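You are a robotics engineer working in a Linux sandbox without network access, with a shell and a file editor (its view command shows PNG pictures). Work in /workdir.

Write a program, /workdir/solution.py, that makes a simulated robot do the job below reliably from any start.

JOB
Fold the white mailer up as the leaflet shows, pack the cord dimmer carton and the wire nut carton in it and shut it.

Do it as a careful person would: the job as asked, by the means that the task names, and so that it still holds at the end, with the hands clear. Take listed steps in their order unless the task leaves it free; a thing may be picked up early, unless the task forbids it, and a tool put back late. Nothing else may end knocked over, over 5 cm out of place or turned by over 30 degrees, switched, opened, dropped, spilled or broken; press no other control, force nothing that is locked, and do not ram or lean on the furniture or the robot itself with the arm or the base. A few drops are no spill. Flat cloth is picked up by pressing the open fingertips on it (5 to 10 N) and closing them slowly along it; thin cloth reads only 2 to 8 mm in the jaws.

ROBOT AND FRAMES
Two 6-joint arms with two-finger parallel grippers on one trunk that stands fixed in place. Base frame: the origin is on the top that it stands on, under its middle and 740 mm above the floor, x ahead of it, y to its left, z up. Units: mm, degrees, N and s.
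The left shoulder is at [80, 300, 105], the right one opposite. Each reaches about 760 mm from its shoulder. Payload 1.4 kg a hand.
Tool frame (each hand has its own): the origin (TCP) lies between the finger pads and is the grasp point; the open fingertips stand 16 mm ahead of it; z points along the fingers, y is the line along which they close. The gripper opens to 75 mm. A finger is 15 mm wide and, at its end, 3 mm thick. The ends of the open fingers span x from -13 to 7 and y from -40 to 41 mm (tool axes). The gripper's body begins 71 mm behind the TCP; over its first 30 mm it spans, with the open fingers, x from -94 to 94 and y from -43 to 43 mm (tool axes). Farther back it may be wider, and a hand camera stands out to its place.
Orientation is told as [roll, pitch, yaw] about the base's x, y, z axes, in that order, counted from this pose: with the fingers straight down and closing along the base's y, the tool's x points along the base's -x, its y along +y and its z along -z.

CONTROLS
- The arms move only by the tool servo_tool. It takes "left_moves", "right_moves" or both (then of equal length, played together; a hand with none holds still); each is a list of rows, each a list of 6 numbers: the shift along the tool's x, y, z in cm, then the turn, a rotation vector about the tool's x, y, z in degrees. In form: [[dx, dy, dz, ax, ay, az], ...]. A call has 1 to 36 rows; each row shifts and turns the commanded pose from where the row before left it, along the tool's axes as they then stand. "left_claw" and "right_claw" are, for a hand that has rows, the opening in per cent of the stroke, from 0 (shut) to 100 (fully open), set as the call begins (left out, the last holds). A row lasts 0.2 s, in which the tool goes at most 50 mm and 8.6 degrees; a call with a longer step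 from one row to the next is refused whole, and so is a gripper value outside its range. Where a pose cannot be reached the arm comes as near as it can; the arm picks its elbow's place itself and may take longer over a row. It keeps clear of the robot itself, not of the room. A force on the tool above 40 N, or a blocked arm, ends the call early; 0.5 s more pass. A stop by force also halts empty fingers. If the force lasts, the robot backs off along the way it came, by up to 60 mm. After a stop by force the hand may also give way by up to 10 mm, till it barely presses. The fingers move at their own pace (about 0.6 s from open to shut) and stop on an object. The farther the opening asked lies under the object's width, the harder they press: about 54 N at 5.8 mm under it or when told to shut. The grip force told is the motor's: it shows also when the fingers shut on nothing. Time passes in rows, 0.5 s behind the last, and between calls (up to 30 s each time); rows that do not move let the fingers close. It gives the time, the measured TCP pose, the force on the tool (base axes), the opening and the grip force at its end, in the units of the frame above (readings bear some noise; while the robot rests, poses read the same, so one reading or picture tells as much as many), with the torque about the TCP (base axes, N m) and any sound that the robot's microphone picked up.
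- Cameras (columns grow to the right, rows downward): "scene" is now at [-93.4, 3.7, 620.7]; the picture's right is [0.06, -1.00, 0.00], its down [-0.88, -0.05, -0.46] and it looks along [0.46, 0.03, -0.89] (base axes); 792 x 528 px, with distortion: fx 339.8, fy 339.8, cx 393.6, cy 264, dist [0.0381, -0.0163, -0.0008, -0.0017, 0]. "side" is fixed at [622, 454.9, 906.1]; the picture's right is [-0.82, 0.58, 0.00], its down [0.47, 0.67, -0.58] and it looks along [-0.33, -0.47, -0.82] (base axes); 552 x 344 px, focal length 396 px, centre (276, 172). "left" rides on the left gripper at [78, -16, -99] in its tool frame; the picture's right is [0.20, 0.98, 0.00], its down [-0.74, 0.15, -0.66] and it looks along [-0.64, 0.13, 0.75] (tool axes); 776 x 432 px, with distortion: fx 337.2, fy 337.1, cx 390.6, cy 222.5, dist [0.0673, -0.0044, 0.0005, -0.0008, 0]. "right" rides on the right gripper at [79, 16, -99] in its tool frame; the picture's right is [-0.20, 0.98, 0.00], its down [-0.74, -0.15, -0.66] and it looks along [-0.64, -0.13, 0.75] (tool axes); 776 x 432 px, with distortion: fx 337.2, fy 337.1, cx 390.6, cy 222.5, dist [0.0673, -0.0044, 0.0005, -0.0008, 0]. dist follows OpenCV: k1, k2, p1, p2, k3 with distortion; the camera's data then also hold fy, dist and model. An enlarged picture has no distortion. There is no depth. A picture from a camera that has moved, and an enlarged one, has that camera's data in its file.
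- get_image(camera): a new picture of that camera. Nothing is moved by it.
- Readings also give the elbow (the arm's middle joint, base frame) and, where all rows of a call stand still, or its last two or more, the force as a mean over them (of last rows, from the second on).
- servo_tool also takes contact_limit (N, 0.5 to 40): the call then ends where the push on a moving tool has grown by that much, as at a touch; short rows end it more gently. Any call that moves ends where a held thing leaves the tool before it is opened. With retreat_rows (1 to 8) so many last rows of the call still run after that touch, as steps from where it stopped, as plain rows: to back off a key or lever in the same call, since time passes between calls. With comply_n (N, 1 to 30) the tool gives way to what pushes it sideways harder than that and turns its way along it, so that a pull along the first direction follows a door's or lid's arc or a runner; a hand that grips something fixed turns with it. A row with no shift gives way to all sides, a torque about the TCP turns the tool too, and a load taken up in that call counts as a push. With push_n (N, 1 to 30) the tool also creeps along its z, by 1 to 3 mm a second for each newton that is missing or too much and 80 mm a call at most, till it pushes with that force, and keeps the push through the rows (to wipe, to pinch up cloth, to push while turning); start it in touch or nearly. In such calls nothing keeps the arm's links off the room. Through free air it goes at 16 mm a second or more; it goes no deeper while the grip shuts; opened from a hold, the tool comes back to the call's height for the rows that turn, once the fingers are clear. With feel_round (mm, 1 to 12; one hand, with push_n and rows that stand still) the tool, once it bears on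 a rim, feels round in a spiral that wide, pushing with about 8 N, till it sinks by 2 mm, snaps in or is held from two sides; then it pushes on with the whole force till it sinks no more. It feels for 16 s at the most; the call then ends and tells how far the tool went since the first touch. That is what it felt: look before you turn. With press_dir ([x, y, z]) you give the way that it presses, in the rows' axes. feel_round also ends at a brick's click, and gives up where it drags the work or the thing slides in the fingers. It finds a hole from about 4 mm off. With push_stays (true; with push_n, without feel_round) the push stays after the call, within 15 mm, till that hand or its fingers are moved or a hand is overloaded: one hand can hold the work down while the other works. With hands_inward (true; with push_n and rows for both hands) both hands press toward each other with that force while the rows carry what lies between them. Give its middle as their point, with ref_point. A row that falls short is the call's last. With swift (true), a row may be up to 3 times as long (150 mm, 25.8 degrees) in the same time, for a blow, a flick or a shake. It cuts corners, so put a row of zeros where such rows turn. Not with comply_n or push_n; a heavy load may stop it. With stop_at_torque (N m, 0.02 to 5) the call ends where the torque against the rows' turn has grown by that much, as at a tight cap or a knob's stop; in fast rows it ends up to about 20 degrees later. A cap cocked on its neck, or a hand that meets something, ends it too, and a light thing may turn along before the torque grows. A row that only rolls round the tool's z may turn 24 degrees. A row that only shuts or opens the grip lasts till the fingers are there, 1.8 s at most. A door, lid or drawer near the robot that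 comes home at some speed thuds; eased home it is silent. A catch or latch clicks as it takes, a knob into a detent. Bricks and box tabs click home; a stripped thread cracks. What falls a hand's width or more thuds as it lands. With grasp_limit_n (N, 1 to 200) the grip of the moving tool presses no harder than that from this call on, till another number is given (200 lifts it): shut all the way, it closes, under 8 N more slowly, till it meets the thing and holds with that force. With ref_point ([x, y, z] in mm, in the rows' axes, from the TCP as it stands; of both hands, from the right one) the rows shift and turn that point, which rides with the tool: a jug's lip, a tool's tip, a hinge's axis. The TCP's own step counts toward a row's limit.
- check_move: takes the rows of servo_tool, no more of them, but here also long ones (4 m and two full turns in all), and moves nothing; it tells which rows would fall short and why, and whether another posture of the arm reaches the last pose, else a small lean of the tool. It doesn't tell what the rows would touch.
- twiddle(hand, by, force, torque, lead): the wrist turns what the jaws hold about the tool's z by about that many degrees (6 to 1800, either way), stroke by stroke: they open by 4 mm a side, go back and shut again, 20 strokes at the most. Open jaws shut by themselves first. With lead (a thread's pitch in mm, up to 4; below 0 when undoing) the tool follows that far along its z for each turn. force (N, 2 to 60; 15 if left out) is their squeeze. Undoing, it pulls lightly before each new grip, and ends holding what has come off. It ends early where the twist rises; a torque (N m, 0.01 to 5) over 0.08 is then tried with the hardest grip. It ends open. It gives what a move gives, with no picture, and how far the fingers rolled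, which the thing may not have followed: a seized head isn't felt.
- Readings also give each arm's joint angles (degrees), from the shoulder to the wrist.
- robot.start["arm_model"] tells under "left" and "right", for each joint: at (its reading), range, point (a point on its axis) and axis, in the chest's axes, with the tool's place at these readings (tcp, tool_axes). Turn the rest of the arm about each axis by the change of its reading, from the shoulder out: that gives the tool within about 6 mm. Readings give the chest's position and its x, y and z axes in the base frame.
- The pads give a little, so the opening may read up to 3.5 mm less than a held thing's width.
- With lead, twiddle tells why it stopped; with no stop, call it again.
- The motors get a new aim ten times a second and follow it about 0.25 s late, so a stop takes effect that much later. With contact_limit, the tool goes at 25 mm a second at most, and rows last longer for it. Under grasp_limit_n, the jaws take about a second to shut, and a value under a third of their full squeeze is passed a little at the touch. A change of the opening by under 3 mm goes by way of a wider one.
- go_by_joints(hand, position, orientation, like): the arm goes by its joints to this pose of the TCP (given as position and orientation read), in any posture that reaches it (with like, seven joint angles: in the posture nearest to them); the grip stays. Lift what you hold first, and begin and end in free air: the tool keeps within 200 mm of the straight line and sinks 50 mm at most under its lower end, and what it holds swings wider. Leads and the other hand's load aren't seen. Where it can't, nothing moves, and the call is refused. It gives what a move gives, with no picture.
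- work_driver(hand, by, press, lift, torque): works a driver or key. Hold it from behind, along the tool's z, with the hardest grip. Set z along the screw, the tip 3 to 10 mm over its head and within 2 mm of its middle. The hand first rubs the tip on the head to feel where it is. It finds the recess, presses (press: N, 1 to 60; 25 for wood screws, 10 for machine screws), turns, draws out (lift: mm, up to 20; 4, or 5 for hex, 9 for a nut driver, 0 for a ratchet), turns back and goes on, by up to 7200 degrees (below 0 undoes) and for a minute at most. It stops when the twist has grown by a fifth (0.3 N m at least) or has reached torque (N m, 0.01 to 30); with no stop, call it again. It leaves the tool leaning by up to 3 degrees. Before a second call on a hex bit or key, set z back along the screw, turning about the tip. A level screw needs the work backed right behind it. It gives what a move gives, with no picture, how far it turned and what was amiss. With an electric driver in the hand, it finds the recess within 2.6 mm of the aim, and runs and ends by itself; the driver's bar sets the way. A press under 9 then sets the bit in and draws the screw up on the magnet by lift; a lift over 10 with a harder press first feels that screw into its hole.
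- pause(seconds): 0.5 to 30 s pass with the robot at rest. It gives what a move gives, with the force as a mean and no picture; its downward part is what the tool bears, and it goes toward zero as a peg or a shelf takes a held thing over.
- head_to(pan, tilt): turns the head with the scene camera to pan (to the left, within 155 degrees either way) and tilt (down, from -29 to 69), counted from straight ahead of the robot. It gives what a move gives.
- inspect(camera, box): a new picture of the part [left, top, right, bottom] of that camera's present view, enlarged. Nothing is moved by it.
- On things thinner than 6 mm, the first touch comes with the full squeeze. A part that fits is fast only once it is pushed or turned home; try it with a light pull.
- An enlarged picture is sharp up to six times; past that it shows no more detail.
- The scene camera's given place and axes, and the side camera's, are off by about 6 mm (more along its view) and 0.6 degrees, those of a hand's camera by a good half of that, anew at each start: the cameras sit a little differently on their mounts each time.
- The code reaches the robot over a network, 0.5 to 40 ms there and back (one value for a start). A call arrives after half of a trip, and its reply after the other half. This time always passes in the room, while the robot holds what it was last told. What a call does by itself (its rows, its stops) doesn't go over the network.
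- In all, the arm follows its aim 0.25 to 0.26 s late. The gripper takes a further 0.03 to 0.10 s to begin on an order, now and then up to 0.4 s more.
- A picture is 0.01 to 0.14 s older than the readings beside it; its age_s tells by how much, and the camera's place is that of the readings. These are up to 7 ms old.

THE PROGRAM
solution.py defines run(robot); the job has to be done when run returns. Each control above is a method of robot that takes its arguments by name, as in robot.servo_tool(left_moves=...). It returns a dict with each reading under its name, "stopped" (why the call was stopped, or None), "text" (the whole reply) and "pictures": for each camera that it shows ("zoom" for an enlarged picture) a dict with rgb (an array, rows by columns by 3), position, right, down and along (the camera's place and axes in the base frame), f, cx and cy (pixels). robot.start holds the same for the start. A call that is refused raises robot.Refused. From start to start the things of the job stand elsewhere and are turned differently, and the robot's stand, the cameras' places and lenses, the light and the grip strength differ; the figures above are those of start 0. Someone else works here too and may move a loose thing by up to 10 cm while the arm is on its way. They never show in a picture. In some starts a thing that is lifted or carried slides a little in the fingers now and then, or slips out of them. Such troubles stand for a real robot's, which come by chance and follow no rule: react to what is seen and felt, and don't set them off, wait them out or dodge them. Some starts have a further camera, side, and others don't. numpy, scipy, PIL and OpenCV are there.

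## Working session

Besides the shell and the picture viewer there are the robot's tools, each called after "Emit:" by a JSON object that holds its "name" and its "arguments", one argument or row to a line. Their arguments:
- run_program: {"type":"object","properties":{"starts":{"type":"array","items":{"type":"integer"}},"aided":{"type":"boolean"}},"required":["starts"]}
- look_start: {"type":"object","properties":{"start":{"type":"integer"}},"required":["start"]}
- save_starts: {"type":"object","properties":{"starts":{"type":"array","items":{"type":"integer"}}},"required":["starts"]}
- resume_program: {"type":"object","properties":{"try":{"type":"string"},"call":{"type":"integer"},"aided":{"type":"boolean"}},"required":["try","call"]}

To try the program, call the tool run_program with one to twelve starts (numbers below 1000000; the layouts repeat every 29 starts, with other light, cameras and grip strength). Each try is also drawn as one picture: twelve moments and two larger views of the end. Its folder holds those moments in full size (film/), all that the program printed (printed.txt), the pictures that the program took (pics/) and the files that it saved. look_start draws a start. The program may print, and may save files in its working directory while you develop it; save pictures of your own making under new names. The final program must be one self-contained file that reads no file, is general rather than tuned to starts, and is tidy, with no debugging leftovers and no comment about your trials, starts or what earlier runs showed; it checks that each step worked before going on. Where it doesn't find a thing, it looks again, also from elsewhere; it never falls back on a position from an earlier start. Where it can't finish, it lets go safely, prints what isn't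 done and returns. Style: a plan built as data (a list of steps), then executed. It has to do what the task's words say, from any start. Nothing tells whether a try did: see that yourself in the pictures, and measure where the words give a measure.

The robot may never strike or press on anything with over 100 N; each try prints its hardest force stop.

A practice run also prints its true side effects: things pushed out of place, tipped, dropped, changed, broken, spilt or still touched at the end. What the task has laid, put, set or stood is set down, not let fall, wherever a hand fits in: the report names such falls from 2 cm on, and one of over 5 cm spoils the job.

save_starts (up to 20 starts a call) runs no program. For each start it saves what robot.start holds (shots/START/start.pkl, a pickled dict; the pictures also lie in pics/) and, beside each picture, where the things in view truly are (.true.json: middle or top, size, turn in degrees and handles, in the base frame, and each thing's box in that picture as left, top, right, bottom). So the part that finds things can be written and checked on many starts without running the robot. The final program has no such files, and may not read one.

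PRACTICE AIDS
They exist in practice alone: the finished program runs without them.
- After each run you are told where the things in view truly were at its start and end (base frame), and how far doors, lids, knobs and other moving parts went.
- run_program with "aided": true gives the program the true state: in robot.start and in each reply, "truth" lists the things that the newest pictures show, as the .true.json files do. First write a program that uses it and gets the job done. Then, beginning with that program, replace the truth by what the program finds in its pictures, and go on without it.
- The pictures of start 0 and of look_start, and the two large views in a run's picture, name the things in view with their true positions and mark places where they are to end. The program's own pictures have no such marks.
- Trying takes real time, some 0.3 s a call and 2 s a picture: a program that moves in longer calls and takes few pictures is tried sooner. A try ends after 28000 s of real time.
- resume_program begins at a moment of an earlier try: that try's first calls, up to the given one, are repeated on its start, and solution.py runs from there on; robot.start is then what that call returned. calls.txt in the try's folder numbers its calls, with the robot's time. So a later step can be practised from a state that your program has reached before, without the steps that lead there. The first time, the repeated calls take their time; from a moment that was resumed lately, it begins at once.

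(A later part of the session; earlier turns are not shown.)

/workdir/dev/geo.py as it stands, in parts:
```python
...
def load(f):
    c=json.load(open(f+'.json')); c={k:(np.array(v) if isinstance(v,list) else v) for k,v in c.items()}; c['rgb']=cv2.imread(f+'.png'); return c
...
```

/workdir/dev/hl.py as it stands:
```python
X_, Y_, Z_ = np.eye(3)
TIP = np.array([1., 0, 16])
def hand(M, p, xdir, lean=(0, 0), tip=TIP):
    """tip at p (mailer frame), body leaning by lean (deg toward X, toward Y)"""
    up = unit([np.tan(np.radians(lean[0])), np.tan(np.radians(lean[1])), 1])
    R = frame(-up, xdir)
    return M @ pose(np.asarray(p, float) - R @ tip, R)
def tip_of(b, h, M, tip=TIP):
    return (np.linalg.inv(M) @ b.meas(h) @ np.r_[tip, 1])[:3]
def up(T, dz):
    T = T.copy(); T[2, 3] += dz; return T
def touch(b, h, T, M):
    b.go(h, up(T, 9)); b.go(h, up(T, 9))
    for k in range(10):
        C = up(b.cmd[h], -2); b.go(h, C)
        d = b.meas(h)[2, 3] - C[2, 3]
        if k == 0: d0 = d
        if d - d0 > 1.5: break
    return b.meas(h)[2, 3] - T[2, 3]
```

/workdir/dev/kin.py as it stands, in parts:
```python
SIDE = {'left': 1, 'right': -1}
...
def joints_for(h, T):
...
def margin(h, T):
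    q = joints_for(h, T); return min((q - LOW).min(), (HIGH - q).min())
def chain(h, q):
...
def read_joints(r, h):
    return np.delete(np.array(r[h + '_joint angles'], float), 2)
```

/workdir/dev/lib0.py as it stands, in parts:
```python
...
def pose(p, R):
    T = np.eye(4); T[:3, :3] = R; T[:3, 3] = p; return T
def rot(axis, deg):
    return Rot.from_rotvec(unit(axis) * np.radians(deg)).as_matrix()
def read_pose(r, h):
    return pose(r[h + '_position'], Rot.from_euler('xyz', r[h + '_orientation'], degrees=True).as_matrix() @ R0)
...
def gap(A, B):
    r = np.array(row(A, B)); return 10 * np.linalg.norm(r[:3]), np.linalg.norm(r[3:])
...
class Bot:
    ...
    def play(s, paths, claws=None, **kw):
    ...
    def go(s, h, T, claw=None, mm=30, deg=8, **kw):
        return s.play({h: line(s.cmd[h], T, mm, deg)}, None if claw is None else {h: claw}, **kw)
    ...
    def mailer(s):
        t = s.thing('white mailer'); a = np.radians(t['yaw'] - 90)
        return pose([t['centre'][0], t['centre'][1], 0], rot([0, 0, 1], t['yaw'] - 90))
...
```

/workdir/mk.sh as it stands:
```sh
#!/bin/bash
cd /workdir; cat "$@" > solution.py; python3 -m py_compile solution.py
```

View /workdir/pics/t.png

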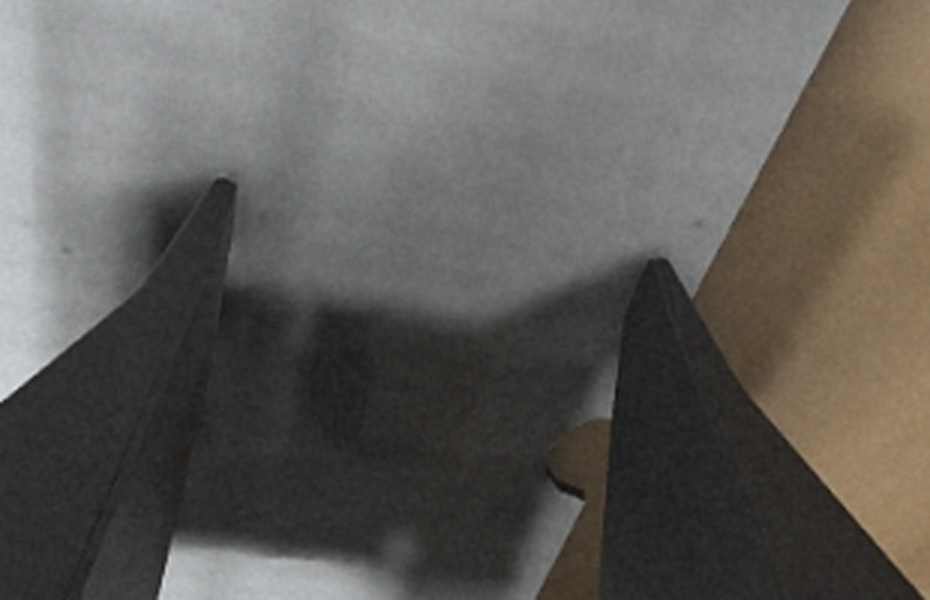

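```bash
cd /workdir
cat > dev/e7.py <<'EOF'
def hand_points(w=75):
    pts = []
    for s in (-1, 1):
        y = w / 2
        pts += [(7, s*y, 16), (-4, s*y, 16), (7, s*(y+26), -60), (-96, s*(y+26), -58), (-96, s*43, -90), (7, s*43, -90), (94, s*30, -90), (94, s*30, -120)]
    return np.array(pts, float)
def lowest(T, w=75): return (hand_points(w) @ T[2, :3] + T[2, 3]).min()
def jpath(h, A, B):
    q0, q1 = joints_for(h, A), joints_for(h, B)
    for n in range(2, 90):
        p = [chain(h, q0 + (q1 - q0) * s)[-1] for s in np.linspace(0, 1, n)]
        if all(gap(a, c)[0] < 40 and gap(a, c)[1] < 8 for a, c in zip(p, p[1:])): return p[1:]
def run(robot):
    b = Bot(robot); M = b.mailer(); rng = np.random.default_rng(1); out = []
    park = {h: hand(np.eye(4), [300, 420 * SIDE[h], 110], [-1, -0.4 * SIDE[h], 0]) for h in SIDE}
    b.play({h: jpath(h, b.cmd[h], park[h]) for h in SIDE})
    robot.head_to(pan=0, tilt=62)
    p = robot.get_image(camera='scene'); out.append(('scene', b.r, p['pictures']['scene'], p['truth']))
    p = robot.inspect(camera='scene', box=[240, 140, 580, 400]); out.append(('scene', b.r, p['pictures']['zoom'], p['truth']))
    for h in SIDE:
        s = SIDE[h]; n = 0
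        p = robot.inspect(camera=h, box=[260, 120, 540, 240]); out.append((h + 'tips', b.r, p['pictures']['zoom'], None))
        while n < 22:
            a = np.radians(rng.uniform(-100, 100))
            T = hand(M, [rng.uniform(-120, 100), s * rng.uniform(-30, 150), rng.uniform(35, 110)], [np.sin(a), s * np.cos(a), 0], (rng.uniform(-40, 25), s * rng.uniform(-10, 50)))
            if margin(h, T) < 5: continue
            c = T @ [78, 0, -99, 1]; d = T[:3, :3] @ [-0.64, 0, 0.75]
            if d[2] > -0.4: continue
            hit = np.linalg.inv(M) @ np.r_[c[:3] - d * c[2] / d[2], 1]
            if not (-170 < hit[0] < 70 and abs(hit[1]) < 130): continue
            path = jpath(h, b.cmd[h], T)
            if min(lowest(P) for P in path) < 28 or min((hand_points() @ P[0, :3] + P[0, 3]).min() for P in path) < 90: continue
            b.play({h: path + [T]}); n += 1
            p = robot.get_image(camera=h); out.append((h, b.r, p['pictures'][h], None))
        b.go(h, up(b.cmd[h], 0))
        path = jpath(h, b.cmd[h], park[h]); b.play({h: path})
    pickle.dump(out, open('cal.pkl', 'wb'))
EOF
./mk.sh dev/lib0.py dev/kin.py dev/hl.py dev/e7.py
```

```text
(no output)
```

Emit:
{"name": "run_program", "arguments": {
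  "starts": [1,30],
  "aided": true
}}

```text
start 1: the program ran to its end; ended at 123 s after 98 calls; force stops 0; side effects: none; picture: runs/015_start1/film.png
truly, at the start (base frame, mm): white mailer middle [296.0, 7.0, 2.0], turned 95.0 degrees; cord dimmer carton middle [250.0, 429.0, 9.0], turned 46.0 degrees; white mailer inside top [292.0, 7.0, 3.0], turned 95.0 degrees; wire nut carton middle [250.0, -322.0, 9.0], turned -56.0 degrees; white mailer left inner wall middle [314.0, -181.0, 2.0], turned to -0.0 degrees (shut 90.0, open 0.0); white mailer left wall top middle [311.0, -147.0, 2.0], turned to -0.0 degrees (shut 90.0, open 0.0); yellow t-shirt middle [50.0, 578.0, 35.0], its own corners (two of the hem, then the upper outer ends) [[77.0, 536.0, 1.0], [40.0, 576.0, 1.0], [77.0, 691.0, 1.0], [86.0, 608.0, 1.0]], the middle of its top edge [71.0, 610.0, 58.0], 16% lying open; white mailer left front ear middle [388.0, -92.0, 2.0], turned to -0.0 degrees (shut 90.0, open 0.0); white mailer left outer wall middle [308.0, -112.0, 2.0], turned to -0.0 degrees (shut 90.0, open 0.0); white mailer left back ear middle [225.0, -108.0, 2.0], turned to 0.0 degrees (shut 90.0, open 0.0); white mailer right inner wall middle [278.0, 195.0, 2.0], turned to -0.0 degrees (shut 90.0, open 0.0); white mailer front wall middle [378.0, 15.0, 2.0], turned to 0.0 degrees (shut 90.0, open 0.0); white mailer left lid wing middle [142.0, -108.0, 2.0], turned to 0.0 degrees (shut 90.0, open 0.0); white mailer right wall top middle [281.0, 161.0, 2.0], turned to -0.0 degrees (shut 90.0, open 0.0); white mailer back wall middle [213.0, -1.0, 2.0], turned to -0.0 degrees (shut 90.0, open 0.0); white mailer right outer wall middle [285.0, 127.0, 2.0],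 turned to -0.0 degrees (shut 90.0, open 0.0)
truly, at the end (base frame, mm): white mailer middle [296.0, 7.0, 2.0], turned 95.0 degrees; cord dimmer carton middle [250.0, 429.0, 9.0], turned 46.0 degrees; white mailer inside top [292.0, 7.0, 3.0], turned 95.0 degrees; wire nut carton middle [250.0, -322.0, 9.0], turned -56.0 degrees; white mailer right inner wall middle [278.0, 195.0, 2.0], turned to -0.0 degrees (shut 90.0, open 0.0); white mailer left inner wall middle [314.0, -181.0, 2.0], turned to -0.0 degrees (shut 90.0, open 0.0); white mailer right wall top middle [281.0, 161.0, 2.0], turned to -0.0 degrees (shut 90.0, open 0.0); white mailer left wall top middle [311.0, -147.0, 2.0], turned to -0.0 degrees (shut 90.0, open 0.0); yellow t-shirt middle [50.0, 578.0, 35.0], its own corners (two of the hem, then the upper outer ends) [[77.0, 536.0, 1.0], [40.0, 576.0, 1.0], [77.0, 691.0, 1.0], [86.0, 608.0, 1.0]], the middle of its top edge [71.0, 610.0, 58.0], 16% lying open; white mailer right outer wall middle [285.0, 127.0, 2.0], turned to -0.0 degrees (shut 90.0, open 0.0); white mailer left outer wall middle [308.0, -112.0, 2.0], turned to -0.0 degrees (shut 90.0, open 0.0); white mailer right front ear middle [367.0, 122.0, 2.0], turned to -0.0 degrees (shut 90.0, open 0.0); white mailer left back ear middle [225.0, -108.0, 2.0], turned to 0.0 degrees (shut 90.0, open 0.0); white mailer right back ear middle [205.0, 107.0, 2.0], turned to 0.0 degrees (shut 90.0, open 0.0); white mailer left front ear middle [388.0, -92.0, 2.0], turned to -0.0 degrees (shut 90.0, open 0.0); white mailer left lid wing middle [142.0, -108.0, 2.0], turned to 0.0 degrees (shut 90.0, open 0.0)
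truly, parts that move: white mailer left inner wall turns from 90 (shut) to 0 (open) degrees: -0 at the start, -0 to -0 on the way, -0 at the end; white mailer left wall top turns from 90 (shut) to 0 (open) degrees: -0 at the start, -0 to -0 on the way, -0 at the end; white mailer left front ear turns from 90 (shut) to 0 (open) degrees: -0 at the start, -0 to -0 on the way, -0 at the end; white mailer left outer wall turns from 90 (shut) to 0 (open) degrees: -0 at the start, -0 to -0 on the way, -0 at the end; white mailer left back ear turns from 90 (shut) to 0 (open) degrees: 0 at the start, 0 to 0 on the way, 0 at the end; white mailer right inner wall turns from 90 (shut) to 0 (open) degrees: -0 at the start, -0 to -0 on the way, -0 at the end; white mailer front wall turns from 90 (shut) to 0 (open) degrees: 0 at the start, 0 to 0 on the way, 0 at the end; white mailer left lid wing turns from 90 (shut) to 0 (open) degrees: 0 at the start, 0 to 0 on the way, 0 at the end

start 30: the program ran to its end; ended at 123 s after 98 calls; force stops 0; side effects: none; picture: runs/015_start30/film.png
truly, at the start (base frame, mm): white mailer middle [296.0, 7.0, 2.0], turned 95.0 degrees; cord dimmer carton middle [250.0, 429.0, 9.0], turned 46.0 degrees; white mailer inside top [292.0, 7.0, 3.0], turned 95.0 degrees; wire nut carton middle [250.0, -322.0, 9.0], turned -56.0 degrees; white mailer left inner wall middle [314.0, -181.0, 2.0], turned to -0.0 degrees (shut 90.0, open 0.0); white mailer left wall top middle [311.0, -147.0, 2.0], turned to -0.0 degrees (shut 90.0, open 0.0); yellow t-shirt middle [50.0, 578.0, 35.0], its own corners (two of the hem, then the upper outer ends) [[77.0, 536.0, 1.0], [40.0, 576.0, 1.0], [77.0, 691.0, 1.0], [86.0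, 608.0, 1.0]], the middle of its top edge [71.0, 610.0, 58.0], 16% lying open; white mailer left front ear middle [388.0, -92.0, 2.0], turned to -0.0 degrees (shut 90.0, open 0.0); white mailer left outer wall middle [308.0, -112.0, 2.0], turned to -0.0 degrees (shut 90.0, open 0.0); white mailer left back ear middle [225.0, -108.0, 2.0], turned to 0.0 degrees (shut 90.0, open 0.0); white mailer right inner wall middle [278.0, 195.0, 2.0], turned to -0.0 degrees (shut 90.0, open 0.0); white mailer front wall middle [378.0, 15.0, 2.0], turned to 0.0 degrees (shut 90.0, open 0.0); white mailer left lid wing middle [142.0, -108.0, 2.0], turned to 0.0 degrees (shut 90.0, open 0.0); white mailer right wall top middle [281.0, 161.0, 2.0], turned to -0.0 degrees (shut 90.0, open 0.0); white mailer back wall middle [213.0, -1.0, 2.0], turned to -0.0 degrees (shut 90.0, open 0.0); white mailer right outer wall middle [285.0, 127.0, 2.0], turned to -0.0 degrees (shut 90.0, open 0.0)
truly, at the end (base frame, mm): white mailer middle [296.0, 7.0, 2.0], turned 95.0 degrees; cord dimmer carton middle [250.0, 429.0, 9.0], turned 46.0 degrees; white mailer inside top [292.0, 7.0, 3.0], turned 95.0 degrees; wire nut carton middle [250.0, -322.0, 9.0], turned -56.0 degrees; white mailer right inner wall middle [278.0, 195.0, 2.0], turned to -0.0 degrees (shut 90.0, open 0.0); white mailer left inner wall middle [314.0, -181.0, 2.0], turned to -0.0 degrees (shut 90.0, open 0.0); white mailer right wall top middle [281.0, 161.0, 2.0], turned to -0.0 degrees (shut 90.0, open 0.0); white mailer left wall top middle [311.0, -147.0, 2.0], turned to -0.0 degrees (shut 90.0, open 0.0); yellow t-shirt middle [50.0, 578.0, 35.0], its own corners (two of the hem, then the upper outer ends) [[77.0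, 536.0, 1.0], [40.0, 576.0, 1.0], [77.0, 691.0, 1.0], [86.0, 608.0, 1.0]], the middle of its top edge [71.0, 610.0, 58.0], 16% lying open; white mailer right outer wall middle [285.0, 127.0, 2.0], turned to -0.0 degrees (shut 90.0, open 0.0); white mailer right front ear middle [367.0, 122.0, 2.0], turned to -0.0 degrees (shut 90.0, open 0.0); white mailer left outer wall middle [308.0, -112.0, 2.0], turned to -0.0 degrees (shut 90.0, open 0.0); white mailer left back ear middle [225.0, -108.0, 2.0], turned to 0.0 degrees (shut 90.0, open 0.0); white mailer right back ear middle [205.0, 107.0, 2.0], turned to 0.0 degrees (shut 90.0, open 0.0); white mailer left front ear middle [388.0, -92.0, 2.0], turned to -0.0 degrees (shut 90.0, open 0.0); white mailer left lid wing middle [142.0, -108.0, 2.0], turned to 0.0 degrees (shut 90.0, open 0.0)
truly, parts that move: white mailer left inner wall turns from 90 (shut) to 0 (open) degrees: -0 at the start, -0 to -0 on the way, -0 at the end; white mailer left wall top turns from 90 (shut) to 0 (open) degrees: -0 at the start, -0 to -0 on the way, -0 at the end; white mailer left front ear turns from 90 (shut) to 0 (open) degrees: -0 at the start, -0 to -0 on the way, -0 at the end; white mailer left outer wall turns from 90 (shut) to 0 (open) degrees: -0 at the start, -0 to -0 on the way, -0 at the end; white mailer left back ear turns from 90 (shut) to 0 (open) degrees: 0 at the start, 0 to 0 on the way, 0 at the end; white mailer right inner wall turns from 90 (shut) to 0 (open) degrees: -0 at the start, -0 to -0 on the way, -0 at the end; white mailer front wall turns from 90 (shut) to 0 (open) degrees: 0 at the start, 0 to 0 on the way, 0 at the end; white mailer left lid wing turns from 90 (shut) to 0 (open) degrees: 0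 at the start, 0 to 0 on the way, 0 at the end
```

```bash
cd /workdir; ls runs | tail -3
```

```text
014_start0
015_start1
015_start30
```

```bash
cd /workdir; cat > dev/vis0.py <<'EOF'
from scipy.optimize import least_squares
from scipy.ndimage import map_coordinates
HALF = [(114.5, 11), (114.5, 86.5), None, (113, 87), (111.5, 110), (97.5, 132.7), (58, 132.7), None, (53.3, 135), (53.3, 152.8), None, (49.7, 153), (46.5, 219.6), (11, 219.6), None,
        (-11, 219.6), (-46.5, 219.6), (-49.7, 153), None, (-53.3, 152.8), (-53.3, 135), None, (-58, 132.7), (-97.5, 132.7), (-111.5, 110), (-113, 87), None,
        (-160, 131), (-189, 131), (-208, 78.5), None, (-216, 72.8), (-252, 72.8), None, (-272, 53), (-272, 0), None,
        (10.7, 79.4), (-10.7, 79.4), None, (-10.7, 84), (10.7, 84)]
def outline(step=4.0):
    P, N, I = [], [], []
    for i, (a, c) in enumerate(zip(HALF, HALF[1:])):
        if a is None or c is None: continue
        a, c = np.array(a, float), np.array(c, float); L = np.linalg.norm(c - a); t = (c - a) / L
        for u in np.linspace(2.5, L - 2.5, max(2, int(L / step))):
            for s in (1, -1):
                p = a + t * u; n = np.array([t[1], -t[0]]) * (-1 if abs(a[0]) == 10.7 else 1)
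                P.append([p[0], s * p[1], 3]); N.append([n[0], s * n[1], 0]); I.append((i, u / L))
    return np.array(P), np.array(N), np.array(I)
def cam_pose(c): return pose(c['position'], Rot.from_matrix(np.column_stack([c['right'], c['down'], c['along']])).as_matrix())
def project(c, C, P):
    d = (P - C[:3, 3]) @ C[:3, :3]; z = np.maximum(d[:, 2], 5); x, y = d[:, 0] / z, d[:, 1] / z
    if 'dist' in c:
        k1, k2, p1, p2, k3 = c['dist']; r2 = np.minimum(x * x + y * y, 3.5); g = 1 + k1 * r2 + k2 * r2 ** 2 + k3 * r2 ** 3
        x, y = x * g + 2 * p1 * x * y + p2 * (r2 + 2 * x * x), y * g + p1 * (r2 + 2 * y * y) + 2 * p2 * x * y
    return np.column_stack([c['f'] * x + c['cx'], c.get('fy', c['f']) * y + c['cy']])
def twist(x): return pose(x[:3], Rot.from_rotvec(np.radians(x[3:6])).as_matrix())
def apply(T, P): return P @ T[:3, :3].T + T[:3, 3]
def find_edges(img, uv, n, reach):
    s = np.arange(-reach - 3, reach + 3.01, 0.5)
    pts = uv[:, None] + n[:, None] * s[None, :, None]
    prof = map_coordinates(img, [pts[..., 1], pts[..., 0]], order=1, mode='constant', cval=np.nan)
    g = np.nan_to_num(prof[:, :-4] - prof[:, 4:], nan=0); sc = s[2:-2]
    k = np.argmax((g * np.exp(-0.5 * (sc / (1.2 * reach)) ** 2))[:, 1:-1], 1) + 1; i = np.arange(len(k))
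    a, b_, c = g[i, k - 1], g[i, k], g[i, k + 1]
    off = sc[k] + 0.5 * np.clip(0.5 * (a - c) / np.minimum(a - 2 * b_ + c, -1e-6), -1, 1)
    return uv + n * off[:, None], b_
def fit_blank(c, C, pivot, reaches=(30, 18, 10, 5, 3, 2), mask=None):
    """camera pose in the blank's frame"""
    P, N, I = outline()
    img = cv2.GaussianBlur(c['rgb'][..., 2].astype('f4'), (0, 0), 0.8); img /= np.percentile(img, 97)
    H, W = img.shape; G = pose(pivot, np.eye(3)); x = np.zeros(6)
    at = lambda x: G @ twist(x) @ np.linalg.inv(G) @ C
    for reach in reaches:
        uv = project(c, at(x), P); t = project(c, at(x), P + np.cross([0, 0, 1], N)) - uv; o = project(c, at(x), P + N) - uv
        n = np.column_stack([t[:, 1], -t[:, 0]]); n /= np.linalg.norm(n, axis=1)[:, None] + 1e-9; n *= np.sign((n * o).sum(1))[:, None]
        ok = (uv > 4).all(1) & (uv < [W - 4, H - 4]).all(1) & (apply(np.linalg.inv(at(x)), P)[:, 2] > 20)
        e, g = find_edges(img, uv, n, reach); ok &= g > 0.08
        if mask is not None:
            ij = np.clip(e.round().astype(int), 0, [W - 1, H - 1]); ok &= ~mask[ij[:, 1], ij[:, 0]]
        f = lambda x: np.r_[((project(c, at(x), P[ok]) - e[ok]) * n[ok]).sum(1), x * [.1, .1, .1, .1, .1, .1] * reach / 5]
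        r = least_squares(f, x, loss='cauchy', f_scale=reach / 4); x = r.x
    res = r.fun[:-6]; good = abs(res) < 1.0
    J = r.jac; cov = np.linalg.inv(J.T @ J)
    return at(x), dict(n=good.sum(), rms=np.sqrt(np.mean(res[good] ** 2)), sd=np.sqrt(np.diag(cov)), P=P[ok], e=e[ok], nn=n[ok], res=res, N=N[ok], I=I[ok], idx=np.where(ok)[0])
EOF
cat > dev/tc.py <<'EOF'
for f in ('lib0','kin','hl','vis0'): exec(open('/workdir/dev/%s.py'%f).read())
import sys
np.set_printoptions(precision=2)
M=pose([296,7.4,0],rot(Z_,5.3))
for run in sys.argv[1:]:
    out=pickle.load(open(run+'/cal.pkl','rb')); res=[]; ims=[]
    for h,r,c,_ in out:
        if h.endswith('tips'): continue
        C=np.linalg.inv(M)@cam_pose(c); mask=None
        if h=='scene': piv=np.zeros(3)
        else:
            T=np.linalg.inv(M)@read_pose(r,h); piv=T[:3,3]
            g=cv2.GaussianBlur(c['rgb'].max(2),(0,0),1.5); dark=(g<0.42*np.percentile(g,95)).astype('u1')
            mask=cv2.dilate(cv2.morphologyEx(dark,cv2.MORPH_OPEN,np.ones((7,7))),np.ones((9,9)))>0
        Cf,info=fit_blank(c,C,piv,mask=mask)
        D=Cf@np.linalg.inv(C); dp=apply(D,piv[None])[0]-piv
        if h!='scene':
            dq=joints_for(h,M@D@T)-joints_for(h,M@T)
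            if run==sys.argv[1] and len(res)%2==0: print(h[0],info['n'],'%.2f'%info['rms'],'dp',dp.round(1),'dr(tool)',(T[:3,:3].T@np.degrees(Rot.from_matrix(D[:3,:3]).as_rotvec())).round(1),'dq',dq.round(1),'q',read_joints(r,h).round())
        else: print(h,info['n'],info['rms'],dp,np.degrees(Rot.from_matrix(D[:3,:3]).as_rotvec()))
        res.append((h,r,{k:v for k,v in c.items() if k!='rgb'},Cf,info))
        im=c['rgb'][...,::-1].copy()
        for p in project(c,Cf,outline()[0]): cv2.circle(im,tuple(int(v) for v in np.clip(p,-9,2000)),2,(0,0,255),-1)
        if h!='scene': ims.append(cv2.resize(im,None,fx=.4,fy=.4,interpolation=cv2.INTER_AREA))
    pickle.dump(res,open(run+'/fit.pkl','wb'))
    if run==sys.argv[1]: cv2.imwrite('pics/t.png',np.vstack([np.hstack(ims[k:k+8:2]) for k in range(0,40,8)]))
EOF
python3 dev/tc.py runs/015_start1 runs/015_start30
```

```text
scene 294 0.2505504996172394 [  8.79  -2.18 -16.66] [ 0.24 -0.01 -0.15]
scene 287 0.33751433371396217 [  9.24  -1.7  -15.97] [ 0.23  0.11 -0.17]
l 159 0.30 dp [ 1.   7.5 -0.3] dr(tool) [-1.7  0.3 -0.4] dq [-0.5 -0.3  0.   1.1  1.7 -0.4] q [ 33.  -4. 115.  71.  66.   8.]
l 136 0.31 dp [6.6 6.1 0.4] dr(tool) [-0.   2.  -0.5] dq [-0.7  0.3 -0.4  1.2  1.6 -0.3] q [ 64.  -4. 118.  51.  81. -61.]
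l 78 0.31 dp [1.2 2.2 5.2] dr(tool) [-0.6  2.1 -0. ] dq [ 0.4  0.5 -1.1  1.7  2.1  0.9] q [ 70.  24.  91.  60. 116. -51.]
l 111 0.34 dp [3.  3.9 2.2] dr(tool) [1.4 1.2 0.3] dq [-0.   0.2 -0.8  1.8  1.5  0. ] q [  70.  -20.  143.   18.  108. -105.]
l 144 0.30 dp [ 0.   7.8 -1.7] dr(tool) [-1.7  0.  -0.5] dq [-0.5 -0.4  0.3  1.2  1.5 -0.4] q [ 34.   1. 120.  51.  63.  25.]
l 115 0.33 dp [3.8 5.9 2. ] dr(tool) [-2.  -0.3 -0.5] dq [-0.1 -0.6  0.3  0.5  2.   0.4] q [ 57.   8. 102.  76.  94.  15.]
l 125 0.31 dp [ 0.   8.4 -1.8] dr(tool) [-1.7 -0.   0. ] dq [-0.2 -0.9  0.8  0.9  1.4 -0.3] q [ 47.  -9. 122.  44.  83.  27.]
l 139 0.21 dp [6.2 6.3 2.1] dr(tool) [-0.   1.6  0. ] dq [-1.3 -0.  -0.5  1.2  0.8 -1. ] q [ 64. -22. 140.  35.  99. -54.]
l 93 0.38 dp [3.2 0.2 3.3] dr(tool) [0.3 2.5 0.3] dq [ 0.5  1.6 -2.1  2.1  2.2  0.4] q [ 63.  -9. 123.  40. 100. -62.]
l 86 0.29 dp [3.7 6.9 3.2] dr(tool) [-0.5  2.3 -0.7] dq [-0.2  0.8 -2.1  2.4  2.   0.3] q [ 43.  43.  58.  73.  76. -51.]
l 123 0.39 dp [-1.   7.3 -0.8] dr(tool) [-1.6  0.  -0.2] dq [-0.2 -0.7  0.5  1.   1.4 -0.1] q [ 36.   2. 113.  50.  76.  26.]
r 136 0.33 dp [-2.  -5.4 -2.9] dr(tool) [-3.1 -0.4 -1.1] dq [-0.7  1.7 -1.4  3.  -0.2 -2.2] q [ 45.  -4. 120.  53.  84. -95.]
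r 98 0.23 dp [  4.5 -11.2  -4.5] dr(tool) [-2.5  2.8 -3.1] dq [-2.3  1.3 -1.1  3.1 -1.5 -4.1] q [ 66. -17. 137.  26. 106. -36.]
r 154 0.41 dp [ 4.5 -4.8  1.8] dr(tool) [-1.2  2.4 -0.7] dq [-1.   2.7 -3.3  3.6 -0.1 -2.5] q [ 38.  10. 105.  64.  76. -23.]
r 138 0.39 dp [ 2.8 -4.4  0.5] dr(tool) [-1.9  2.7 -2.1] dq [-0.9  2.3 -1.6  2.5 -0.1 -2.4] q [ 63.  -4. 111.  74. 101. -32.]
r 123 0.31 dp [ 2.9 -7.3 -2.6] dr(tool) [-2.8  2.  -2. ] dq [-1.   2.2 -2.5  3.6 -0.3 -2.4] q [ 57.  24.  80.  68. 102. -50.]
r 97 0.28 dp [ 3.8 -5.7  0.7] dr(tool) [-2.4  1.1 -0.3] dq [-0.8  2.5 -3.9  4.3  0.1 -2. ] q [ 54.  36.  68.  81.  73. -64.]
r 159 0.33 dp [-0.2 -5.9 -6.9] dr(tool) [-3.4  0.3 -2.4] dq [-0.9  1.6 -0.7  2.5 -0.4 -2.6] q [ 57. -14. 125.  43. 100. -82.]
r 89 0.32 dp [ 3.7 -6.4 -1.3] dr(tool) [-2.9  2.  -1.6] dq [-1.3  2.8 -3.7  4.3 -0.7 -2.6] q [ 44.  23.  93.  57.  94. -44.]
r 129 0.33 dp [ 3.6 -7.3 -0.5] dr(tool) [ 0.6  2.5 -0.7] dq [-1.6  2.7 -2.4  3.2 -0.4 -3.5] q [ 33.  -6. 117.  58.  68.  20.]
r 102 0.38 dp [ 1.1 -3.  -1.2] dr(tool) [-3.7  0.9 -2.2] dq [-0.5  2.9 -3.3  4.2  0.  -2. ] q [ 47.  16. 104.  61. 100. -76.]
r 100 0.27 dp [ 5.3 -6.   1.1] dr(tool) [-1.7  2.  -0.2] dq [-1.4  2.6 -2.8  3.7 -0.1 -2.9] q [ 48.   5. 111.  61.  67. -37.]
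scene 292 0.26256151630321967 [-5.94 -0.47 13.73] [-0.08 -0.02 -0.02]
scene 288 0.34878639246421034 [-5.54 -0.15 14.43] [-0.07  0.08 -0.02]
```

View /workdir/pics/t.png

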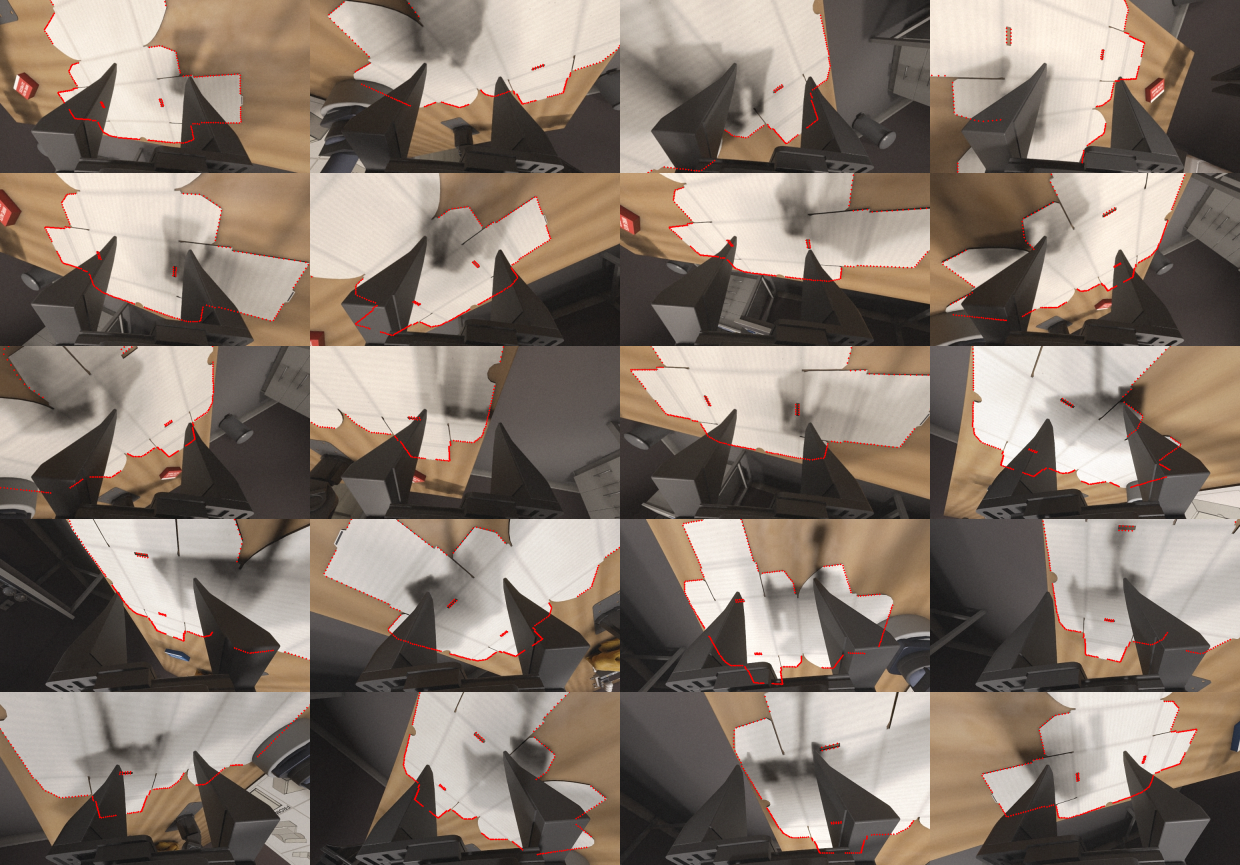

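```bash
cd /workdir; cat > dev/tc2.py <<'EOF'
for f in ('lib0','kin','hl','vis0'): exec(open('/workdir/dev/%s.py'%f).read())
np.set_printoptions(precision=2)
M=pose([296,7.4,0],rot(Z_,5.3))
runs=['runs/015_start1','runs/015_start30']
acc={}
for run in runs:
    for h,r,c,C,i in pickle.load(open(run+'/fit.pkl','rb')):
        sc=((project(c,C,i['P']+i['N'])-project(c,C,i['P']))*i['nn']).sum(1)
        d=-i['res']/sc
        for k,dd,s_,rr in zip(i['I'],d,sc,i['res']):
            if abs(rr)<2.5 and s_>0.7: acc.setdefault(int(k[0]),[]).append((k[1],dd))
for k in sorted(acc):
    a=np.array(acc[k]); r=least_squares(lambda p:p[0]*(1-a[:,0])+p[1]*a[:,0]-a[:,1],[0,0],loss='cauchy',f_scale=0.2)
    print(HALF[k],HALF[k+1],len(a),r.x,'mad %.2f'%np.median(abs(r.fun)))
def fitmodel(h,data,use):
    n=len(data)
    def unpack(x): return x[:6],x[6:12],x[12:15],x[15:21],x[21:27],x[27:33]
    def f(x,full=False):
        dq,mt,base,gain,back,b6=unpack(x); o=[]
        for (r,c,C,i),sg in zip(data,signs):
            q=read_joints(r,h); T=read_pose(r,h); q=joints_for(h,T); mount=np.linalg.inv(T)@cam_pose(c)
            ch=chain(h,q); 
            com=[(ch[1][:3,3]+ch[2][:3,3])/2,(ch[2][:3,3]+ch[3][:3,3])/2,ch[4][:3,3],apply(ch[6],np.array([[-40,0,-90.]]))[0]]; m=[1.2,1.0,0.7,0.7]
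            tau=np.zeros(6)
            for j,first in ((1,0),(2,1),(3,2),(4,3)):
                ax=ch[j][:3,1] if j<4 else -SIDE[h]*ch[j][:3,0]
                tau[j]=sum(np.cross((com[k]-ch[j][:3,3])/1000,[0,0,-9.8*m[k]])@ax for k in range(first,4))
            Tt=chain(h,q+dq+gain*tau*use['sag']+back*sg*use['back']+b6*use['scale']*(q-[45,0,110,50,90,0])/100)[-1]
            Tm=M@pose([base[0],base[1],0],rot(Z_,base[2]))@C@np.linalg.inv(mount@twist(mt))
            o.append(np.r_[Tt[:3,3]-Tm[:3,3],np.degrees(Rot.from_matrix(Tt[:3,:3]@Tm[:3,:3].T).as_rotvec())*3])
        if full: return np.array(o)
        return np.r_[np.ravel(o),dq/3*.5,mt[:3]/3*.5,mt[3:]/.35*.5,base/[.5,.5,.3]*.5,gain/1*.5,back/.3*.5,b6*.5]
    qs=np.array([read_joints(d[0],h) for d in data]); signs=np.sign(np.diff(qs,axis=0,prepend=qs[:1]))
    r=least_squares(f,np.zeros(33),loss='soft_l1'); o=f(r.x,True); o[:,3:]/=3
    print(h,[k for k in use if use[k]],'rms',np.sqrt((o**2).mean(0)),'\n   ',*[u for u in unpack(r.x) if abs(u).max()>0.01])
for run in runs:
    D=pickle.load(open(run+'/fit.pkl','rb'))
    for h in SIDE:
        data=[d[1:] for d in D if d[0]==h and d[4]['n']>60]
        for use in (dict(sag=0,back=0,scale=0),dict(sag=1,back=1,scale=1)): fitmodel(h,data,use)
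EOF
python3 dev/tc2.py
```

```text
(114.5, 11) (114.5, 86.5) 1224 [0.13 0.11] mad 0.13
(113, 87) (111.5, 110) 223 [-0.43 -0.31] mad 0.17
(111.5, 110) (97.5, 132.7) 277 [-1.15 -0.31] mad 0.22
(97.5, 132.7) (58, 132.7) 510 [0.08 0.03] mad 0.11
(53.3, 135) (53.3, 152.8) 305 [-0.04 -0.01] mad 0.17
(49.7, 153) (46.5, 219.6) 975 [-0.45 -0.18] mad 0.19
(46.5, 219.6) (11, 219.6) 224 [0.14 0.09] mad 0.07
(-11, 219.6) (-46.5, 219.6) 214 [ 0.04 -0.04] mad 0.04
(-46.5, 219.6) (-49.7, 153) 1380 [-0.19 -0.13] mad 0.12
(-53.3, 152.8) (-53.3, 135) 412 [0.26 0.16] mad 0.15
(-58, 132.7) (-97.5, 132.7) 597 [-0.03 -0.06] mad 0.06
(-97.5, 132.7) (-111.5, 110) 440 [-0.33 -1.04] mad 0.13
(-111.5, 110) (-113, 87) 435 [-0.12  0.11] mad 0.10
(-160, 131) (-189, 131) 246 [0.18 0.11] mad 0.09
(-189, 131) (-208, 78.5) 450 [ 0.27 -0.04] mad 0.13
(-216, 72.8) (-252, 72.8) 271 [-0.11 -0.13] mad 0.11
(-272, 53) (-272, 0) 99 [-0.05 -0.09] mad 0.14
(10.7, 79.4) (-10.7, 79.4) 16 [-0.08 -0.03] mad 0.02
(-10.7, 84) (10.7, 84) 42 [-0.53  0.14] mad 0.15
left [] rms [0.95 2.22 0.99 0.42 0.52 0.29] 
    [ 0.28 -0.1   0.58  0.23  1.91  0.56] [ 2.85  1.85 -3.6   0.09 -0.11 -0.21] [-0.65  1.07  0.14]
left ['sag', 'back', 'scale'] rms [0.93 2.25 0.95 0.37 0.46 0.26] 
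    [ 0.28 -0.14  0.46  0.02  1.87  0.49] [ 3.    1.38 -3.48  0.15 -0.06 -0.18] [-0.33  0.45  0.09] [-0.    0.04 -0.03  0.91 -0.31 -0.  ] [-0.05 -0.01  0.01  0.02 -0.04  0.  ] [ 0.38 -1.36 -0.41  0.74 -0.32 -0.2 ]
right [] rms [1.02 1.24 0.8  0.2  0.31 0.19] 
    [-1.09  0.47  0.6   2.19 -0.37 -2.28] [ 1.    5.76  0.06  0.08 -0.01 -0.1 ] [-6.69 -2.61 -0.26]
right ['sag', 'back', 'scale'] rms [0.73 0.94 0.86 0.28 0.18 0.21] 
    [-1.23  1.01 -3.84  2.92 -0.29 -2.2 ] [ 0.45  3.47  2.56  0.07  0.03 -0.02] [-3.24 -1.28 -0.54] [-0.   -0.03  0.66  0.12  0.38 -0.  ] [-0.07 -0.02 -0.01 -0.02 -0.04 -0.03] [-0.09  0.71  0.34 -0.07 -0.13 -0.11]
left [] rms [0.85 1.83 0.92 0.38 0.52 0.3 ] 
    [ 0.24 -0.03  0.51  0.37  1.98  0.65] [ 3.92  1.6  -0.07  0.07  0.01 -0.11] [-0.72  1.15  0.18]
left ['sag', 'back', 'scale'] rms [0.8  1.85 0.86 0.34 0.45 0.27] 
    [0.26 0.11 0.47 0.17 1.94 0.6 ] [ 4.09  1.12 -0.05  0.12  0.06 -0.08] [-0.35  0.44  0.14] [ 0.    0.02 -0.05  0.91 -0.08  0.  ] [-0.04  0.    0.01  0.04 -0.04 -0.02] [ 0.23 -1.16 -0.49  0.59 -0.22 -0.25]
right [] rms [0.93 1.24 0.98 0.32 0.43 0.18] 
    [-1.08  0.35  0.68  2.04 -0.43 -2.06] [-0.54  0.1  -4.41 -0.16  0.13  0.12] [-6.57 -2.72 -0.25]
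right ['sag', 'back', 'scale'] rms [0.63 0.88 0.93 0.4  0.36 0.21] 
    [-1.21  0.68 -3.9   2.74 -0.35 -1.85] [-1.14 -1.93 -1.89 -0.16  0.17  0.18] [-3.12 -1.22 -0.59] [-0.    0.01  0.71 -0.02  0.27  0.  ] [-0.08 -0.06 -0.02 -0.03  0.   -0.02] [ 0.03  0.46  0.41 -0.1   0.01 -0.03]
```

```bash
cd /workdir; python3 - <<'EOF'
s=open('dev/vis0.py').read()
a=s.index('HALF ='); b=s.index('def outline')
s=s[:a]+'''HALF = [(114.6, 11), (114.6, 86.5), None, (112.8, 87), (111.3, 108.3), (97.0, 132.7), (58, 132.7), None, (53.4, 135), (53.4, 152.8), None, (49.4, 153), (46.3, 219.65), (11, 219.65), None,
        (-11, 219.65), (-46.3, 219.65), (-49.4, 153), None, (-53.4, 152.8), (-53.4, 135), None, (-58, 132.7), (-97.0, 132.7), (-111.3, 108.3), (-112.8, 87), None,
        (-160, 131.1), (-189.2, 131.1), (-208, 78.5), None, (-216, 72.7), (-252, 72.7), None, (-271.9, 53), (-271.9, 0), None,
        (10.7, 79.4), (-10.7, 79.4), None, (-10.7, 84), (10.7, 84)]
'''+s[b:]
open('dev/vis0.py','w').write(s)
EOF
python3 dev/tc.py runs/015_start1 runs/015_start30 | grep scene
cat > dev/tc3.py <<'EOF'
for f in ('lib0','kin','hl','vis0'): exec(open('/workdir/dev/%s.py'%f).read())
import matplotlib; matplotlib.use('Agg'); import matplotlib.pyplot as plt
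EOF
python3 dev/tc3.py 2>&1 | tail -1
cat > dev/tc3.py <<'EOF'
for f in ('lib0','kin','hl','vis0'): exec(open('/workdir/dev/%s.py'%f).read())
np.set_printoptions(precision=2)
M=pose([296,7.4,0],rot(Z_,5.3))
def torques(h,q):
    ch=chain(h,q); com=[(ch[1][:3,3]+ch[2][:3,3])/2,(ch[2][:3,3]+ch[3][:3,3])/2,ch[4][:3,3],apply(ch[6],np.array([[-40,0,-90.]]))[0]]; m=[1.2,1.0,0.7,0.7]; tau=np.zeros(6)
    for j,first in ((1,0),(2,1),(3,2),(4,3),(5,3)):
        ax=ch[j][:3,1] if j<4 else -SIDE[h]*ch[j][:3,0 if j==4 else 2]
        tau[j]=sum(np.cross((com[k]-ch[j][:3,3])/1000,[0,0,-9.8*m[k]])@ax for k in range(first,4))
    return tau
def fitmodel(h,data,use):
    pre=[]
    for r,c,C,i in data:
        T=read_pose(r,h); q=joints_for(h,T); pre.append((q,torques(h,q),np.linalg.inv(T)@cam_pose(c),M@C))
    def f(x,full=False):
        x=x.reshape(-1,6); o=[]
        for q,tau,mount,C in pre:
            Tt=twist(x[2]*use.get('base',0)*[1,1,1,.2,.2,.2])@chain(h,q+x[0]+x[3]*tau*use.get('sag',0)+x[4]*np.tanh(tau/0.03)*use.get('play',0)+use.get('sin',0)*(x[5]*np.sin(np.radians(q))+x[6]*np.cos(np.radians(q))))[-1]@twist(x[7]*use.get('tool',0))
            Tm=C@np.linalg.inv(mount@twist(x[1]*[1,1,1,.1,.1,.1]))
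            o.append(np.r_[Tt[:3,3]-Tm[:3,3],np.degrees(Rot.from_matrix(Tt[:3,:3]@Tm[:3,:3].T).as_rotvec())*3])
        if full: return np.array(o)
        return np.r_[np.ravel(o),x.ravel()*0.12]
    r=least_squares(f,np.zeros(48),loss='soft_l1'); o=f(r.x,True); o[:,3:]/=3
    print(h,list(use),'rms',np.sqrt((o**2).mean(0)),*[u for u in r.x.reshape(-1,6) if abs(u).max()>0.01])
    return o,pre
D=pickle.load(open('runs/015_start1/fit.pkl','rb'))
for h in SIDE:
    data=[d[1:] for d in D if d[0]==h and d[4]['n']>60]
    for use in (dict(),dict(sag=1),dict(play=1),dict(sin=1),dict(tool=1),dict(base=1),dict(sag=1,play=1,tool=1)): o,pre=fitmodel(h,data,use)
    if h=='left':
        for a,p in zip(o,pre): print(a.round(1),p[0].round(),p[1][3:5])
EOF
python3 dev/tc3.py
```

```text
scene 298 0.21269743237468294 [  8.82  -2.16 -16.66] [ 0.24  0.12 -0.15]
scene 297 0.20688449835585548 [  9.21  -1.7  -15.93] [ 0.23  0.17 -0.17]
scene 297 0.22152123048304181 [-5.87 -0.46 13.75] [-0.08  0.1  -0.02]
scene 297 0.217631939519461 [-5.57 -0.12 14.54] [-0.09  0.15 -0.03]
ModuleNotFoundError: No module named 'matplotlib'
left [] rms [0.71 1.73 1.16 0.3  0.22 0.2 ] [0.19 0.37 0.03 0.4  1.76 0.3 ] [ 3.17  1.27 -3.62  0.04 -1.12 -1.89]
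left ['sag'] rms [0.63 1.78 0.96 0.27 0.17 0.2 ] [ 0.2   0.37 -1.09  0.53  1.76  0.3 ] [ 3.25  0.69 -2.86  0.61 -1.02 -1.9 ] [ 0.   -0.02  0.2   0.31  0.29 -0.58]
left ['play'] rms [0.66 1.76 1.13 0.28 0.16 0.19] [ 0.19  0.14 -0.02  0.47  1.72  0.31] [ 3.35  0.95 -3.03 -0.01 -0.66 -1.44] [-0.    0.14 -0.02  0.18 -0.01 -0.03]
left ['sin'] rms [0.65 1.69 0.87 0.3  0.21 0.18] [ 1.5  -0.32  0.82 -0.2   1.    0.21] [ 3.25  1.17 -3.46  0.12 -0.91 -1.9 ] [-1.25 -0.28 -0.85  0.38  0.76 -0.04] [-0.58  0.75  0.3   0.66  0.17  0.09]
left ['tool'] rms [0.71 1.74 1.17 0.3  0.22 0.2 ] [0.19 0.37 0.03 0.4  1.77 0.05] [ 2.14  0.98 -1.85 -0.07  0.35 -0.31] [ 1.09  0.28 -1.53  0.22 -0.03 -0.27]
left ['base'] rms [0.44 1.72 0.55 0.29 0.17 0.14] [ 0.01  0.24 -0.06  1.    1.25  0.73] [ 3.59  1.86 -4.92 -0.41 -1.39 -2.17] [ 2.58  0.76 -5.66  0.72 -3.67 -2.45]
left ['sag', 'play', 'tool'] rms [0.61 1.77 0.94 0.27 0.17 0.19] [ 0.2   0.22 -0.55  0.52  1.73  0.01] [ 2.2   1.17 -2.48 -0.14  0.41 -0.33] [-0.   -0.03  0.2   0.08  0.57  0.02] [-0.    0.22 -0.55  0.11 -0.06 -0.03] [ 0.87  0.4  -0.02  0.19  0.01 -0.32]
[ 0.2  0.1 -0.4  0.   0.   0. ] [ 33.  -4. 115.  71.  66.   8.] [-0.08  0.22]
[ 0.1 -0.4  0.2 -0.1  0.2 -0. ] [ 50.   5. 106.  71.  74.   9.] [-0.1   0.15]
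[-0.8 -1.5  0.6 -0.1  0.1 -0.2] [ 64.  -4. 118.  51.  81. -61.] [0.39 0.06]
[-0.5  1.  -1.1  0.3 -0.1  0.1] [ 39.   5. 111.  48.  88. -65.] [ 0.41 -0.01]
[ 0.6  0.3  1.4 -0.1  0.1  0.1] [ 70.  24.  91.  60. 116. -51.] [ 0.12 -0.25]
[ 0.2  0.5 -0.9 -0.1  0.  -0.4] [ 49.  32.  67.  78.  95. -37.] [ 0.05 -0.07]
[-0.8 -0.5  0.9  0.1 -0.1  0.3] [  70.  -20.  143.   18.  108. -105.] [ 0.96 -0.15]
[-0.   5.5  2.8 -0.7  0.6  0. ] [ 77.   9. 110.  46. 127. -56.] [ 0.35 -0.32]
[-0.2 -0.  -0.4  0.1 -0.   0.1] [ 34.   1. 120.  51.  63.  25.] [0.2  0.24]
[-0.5 -1.   0.6  0.1  0.   0.2] [ 44. -17. 144.   9.  67.  62.] [1.01 0.16]
[-0.4 -0.6  0.7  0.   0.2 -0.3] [ 57.   9. 102.  76.  94.  15.] [-0.21 -0.03]
[-0.4 -1.5  0.9 -0.1  0.1 -0.3] [  61.   24.   93.   64.  101. -109.] [-0.   -0.12]
[ 0.3 -0.2 -0.1  0.1  0.1  0.3] [ 47.  -9. 123.  44.  83.  27.] [0.57 0.07]
[ 0.6 -0.1 -0.6  0.1 -0.1 -0.2] [ 52.  13.  90.  63.  97. -30.] [ 0.35 -0.07]
[-1.4 -0.6  0.5  0.2 -0.1  0.1] [ 64. -22. 140.  35.  99. -54.] [ 0.67 -0.09]
[-0.1  0.1 -0.5  0.2  0.3 -0.2] [ 47.   9. 111.  66.  95. -18.] [-0.18 -0.05]
[-0.3  5.3 -1.  -0.8  0.1  0.1] [ 63.  -9. 123.  40. 100. -62.] [ 0.65 -0.1 ]
[ 1.4  0.7  0.6 -0.2  0.   0.1] [52. 28. 77. 76. 94. 46.] [-0.02 -0.01]
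[ 0.1  0.4 -0.9 -0.3 -0.1 -0.2] [ 43.  43.  58.  73.  76. -51.] [0.14 0.11]
[-0.2  0.  -0.8  0.1  0.   0. ] [ 38.  -3. 119.  52.  71. -17.] [0.28 0.16]
[ 0.4  0.7 -0.8  0.1  0.   0.2] [ 36.   2. 113.  50.  76.  26.] [0.35 0.14]
[-1.  -1.1  0.3 -0.  -0.1 -0.1] [ 67.   5. 107.  64.  96. -22.] [ 0.1  -0.07]
right [] rms [1.   1.91 2.07 0.2  0.28 0.23] [-1.63  1.54 -1.2   2.84 -0.37 -3.1 ] [-0.09  4.43  2.32  1.47  0.32 -0.16]
right ['sag'] rms [0.68 1.67 0.88 0.35 0.14 0.22] [-1.59  2.07 -6.41  3.13 -0.35 -3.07] [0.11 3.19 2.86 1.35 0.66 0.43] [-0.   -0.08  1.02 -0.36  0.76 -1.11]
right ['play'] rms [0.96 1.7  1.94 0.28 0.15 0.22] [-1.64  0.7  -0.77  3.21 -0.35 -3.11] [-0.02  2.98  3.97  1.45  0.71  0.42] [-0.    0.7  -0.77  0.27  0.15 -0.07]
right ['sin'] rms [1.14 1.51 0.97 0.32 0.18 0.22] [-1.03  0.38  0.17  0.9  -1.85 -3.21] [ 0.73  3.45  2.2   0.64  0.04 -0.33] [-0.92 -0.27 -2.08  2.    1.46 -0.15] [ 0.15  1.57 -0.14  0.99  0.7  -0.  ]
right ['tool'] rms [1.   1.92 2.06 0.2  0.28 0.23] [-1.64  1.54 -1.19  2.84 -0.37 -1.51] [-1.82  2.52  0.23 -0.13 -0.25 -0.04] [-2.84  0.17  0.54 -0.06  0.16 -1.64]
right ['base'] rms [0.58 0.76 0.24 0.09 0.21 0.12] [-1.78  0.06  0.65  2.39 -1.18 -2.18] [ 0.51  6.16 -0.5   0.62  0.08 -0.42] [ 5.88 -0.9  -6.04 -3.49 -2.85  5.22]
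right ['sag', 'play', 'tool'] rms [0.67 1.65 0.9  0.33 0.13 0.22] [-1.59  1.02 -3.25  3.17 -0.33 -1.92] [-0.03  2.9   0.5  -0.35 -0.02 -0.05] [ 0.   -0.08  1.04 -0.71  0.03  0.12] [ 0.    1.03 -3.25  0.12  0.12 -0.07] [-1.6  -0.94  1.9  -0.12  0.13 -1.17]
```

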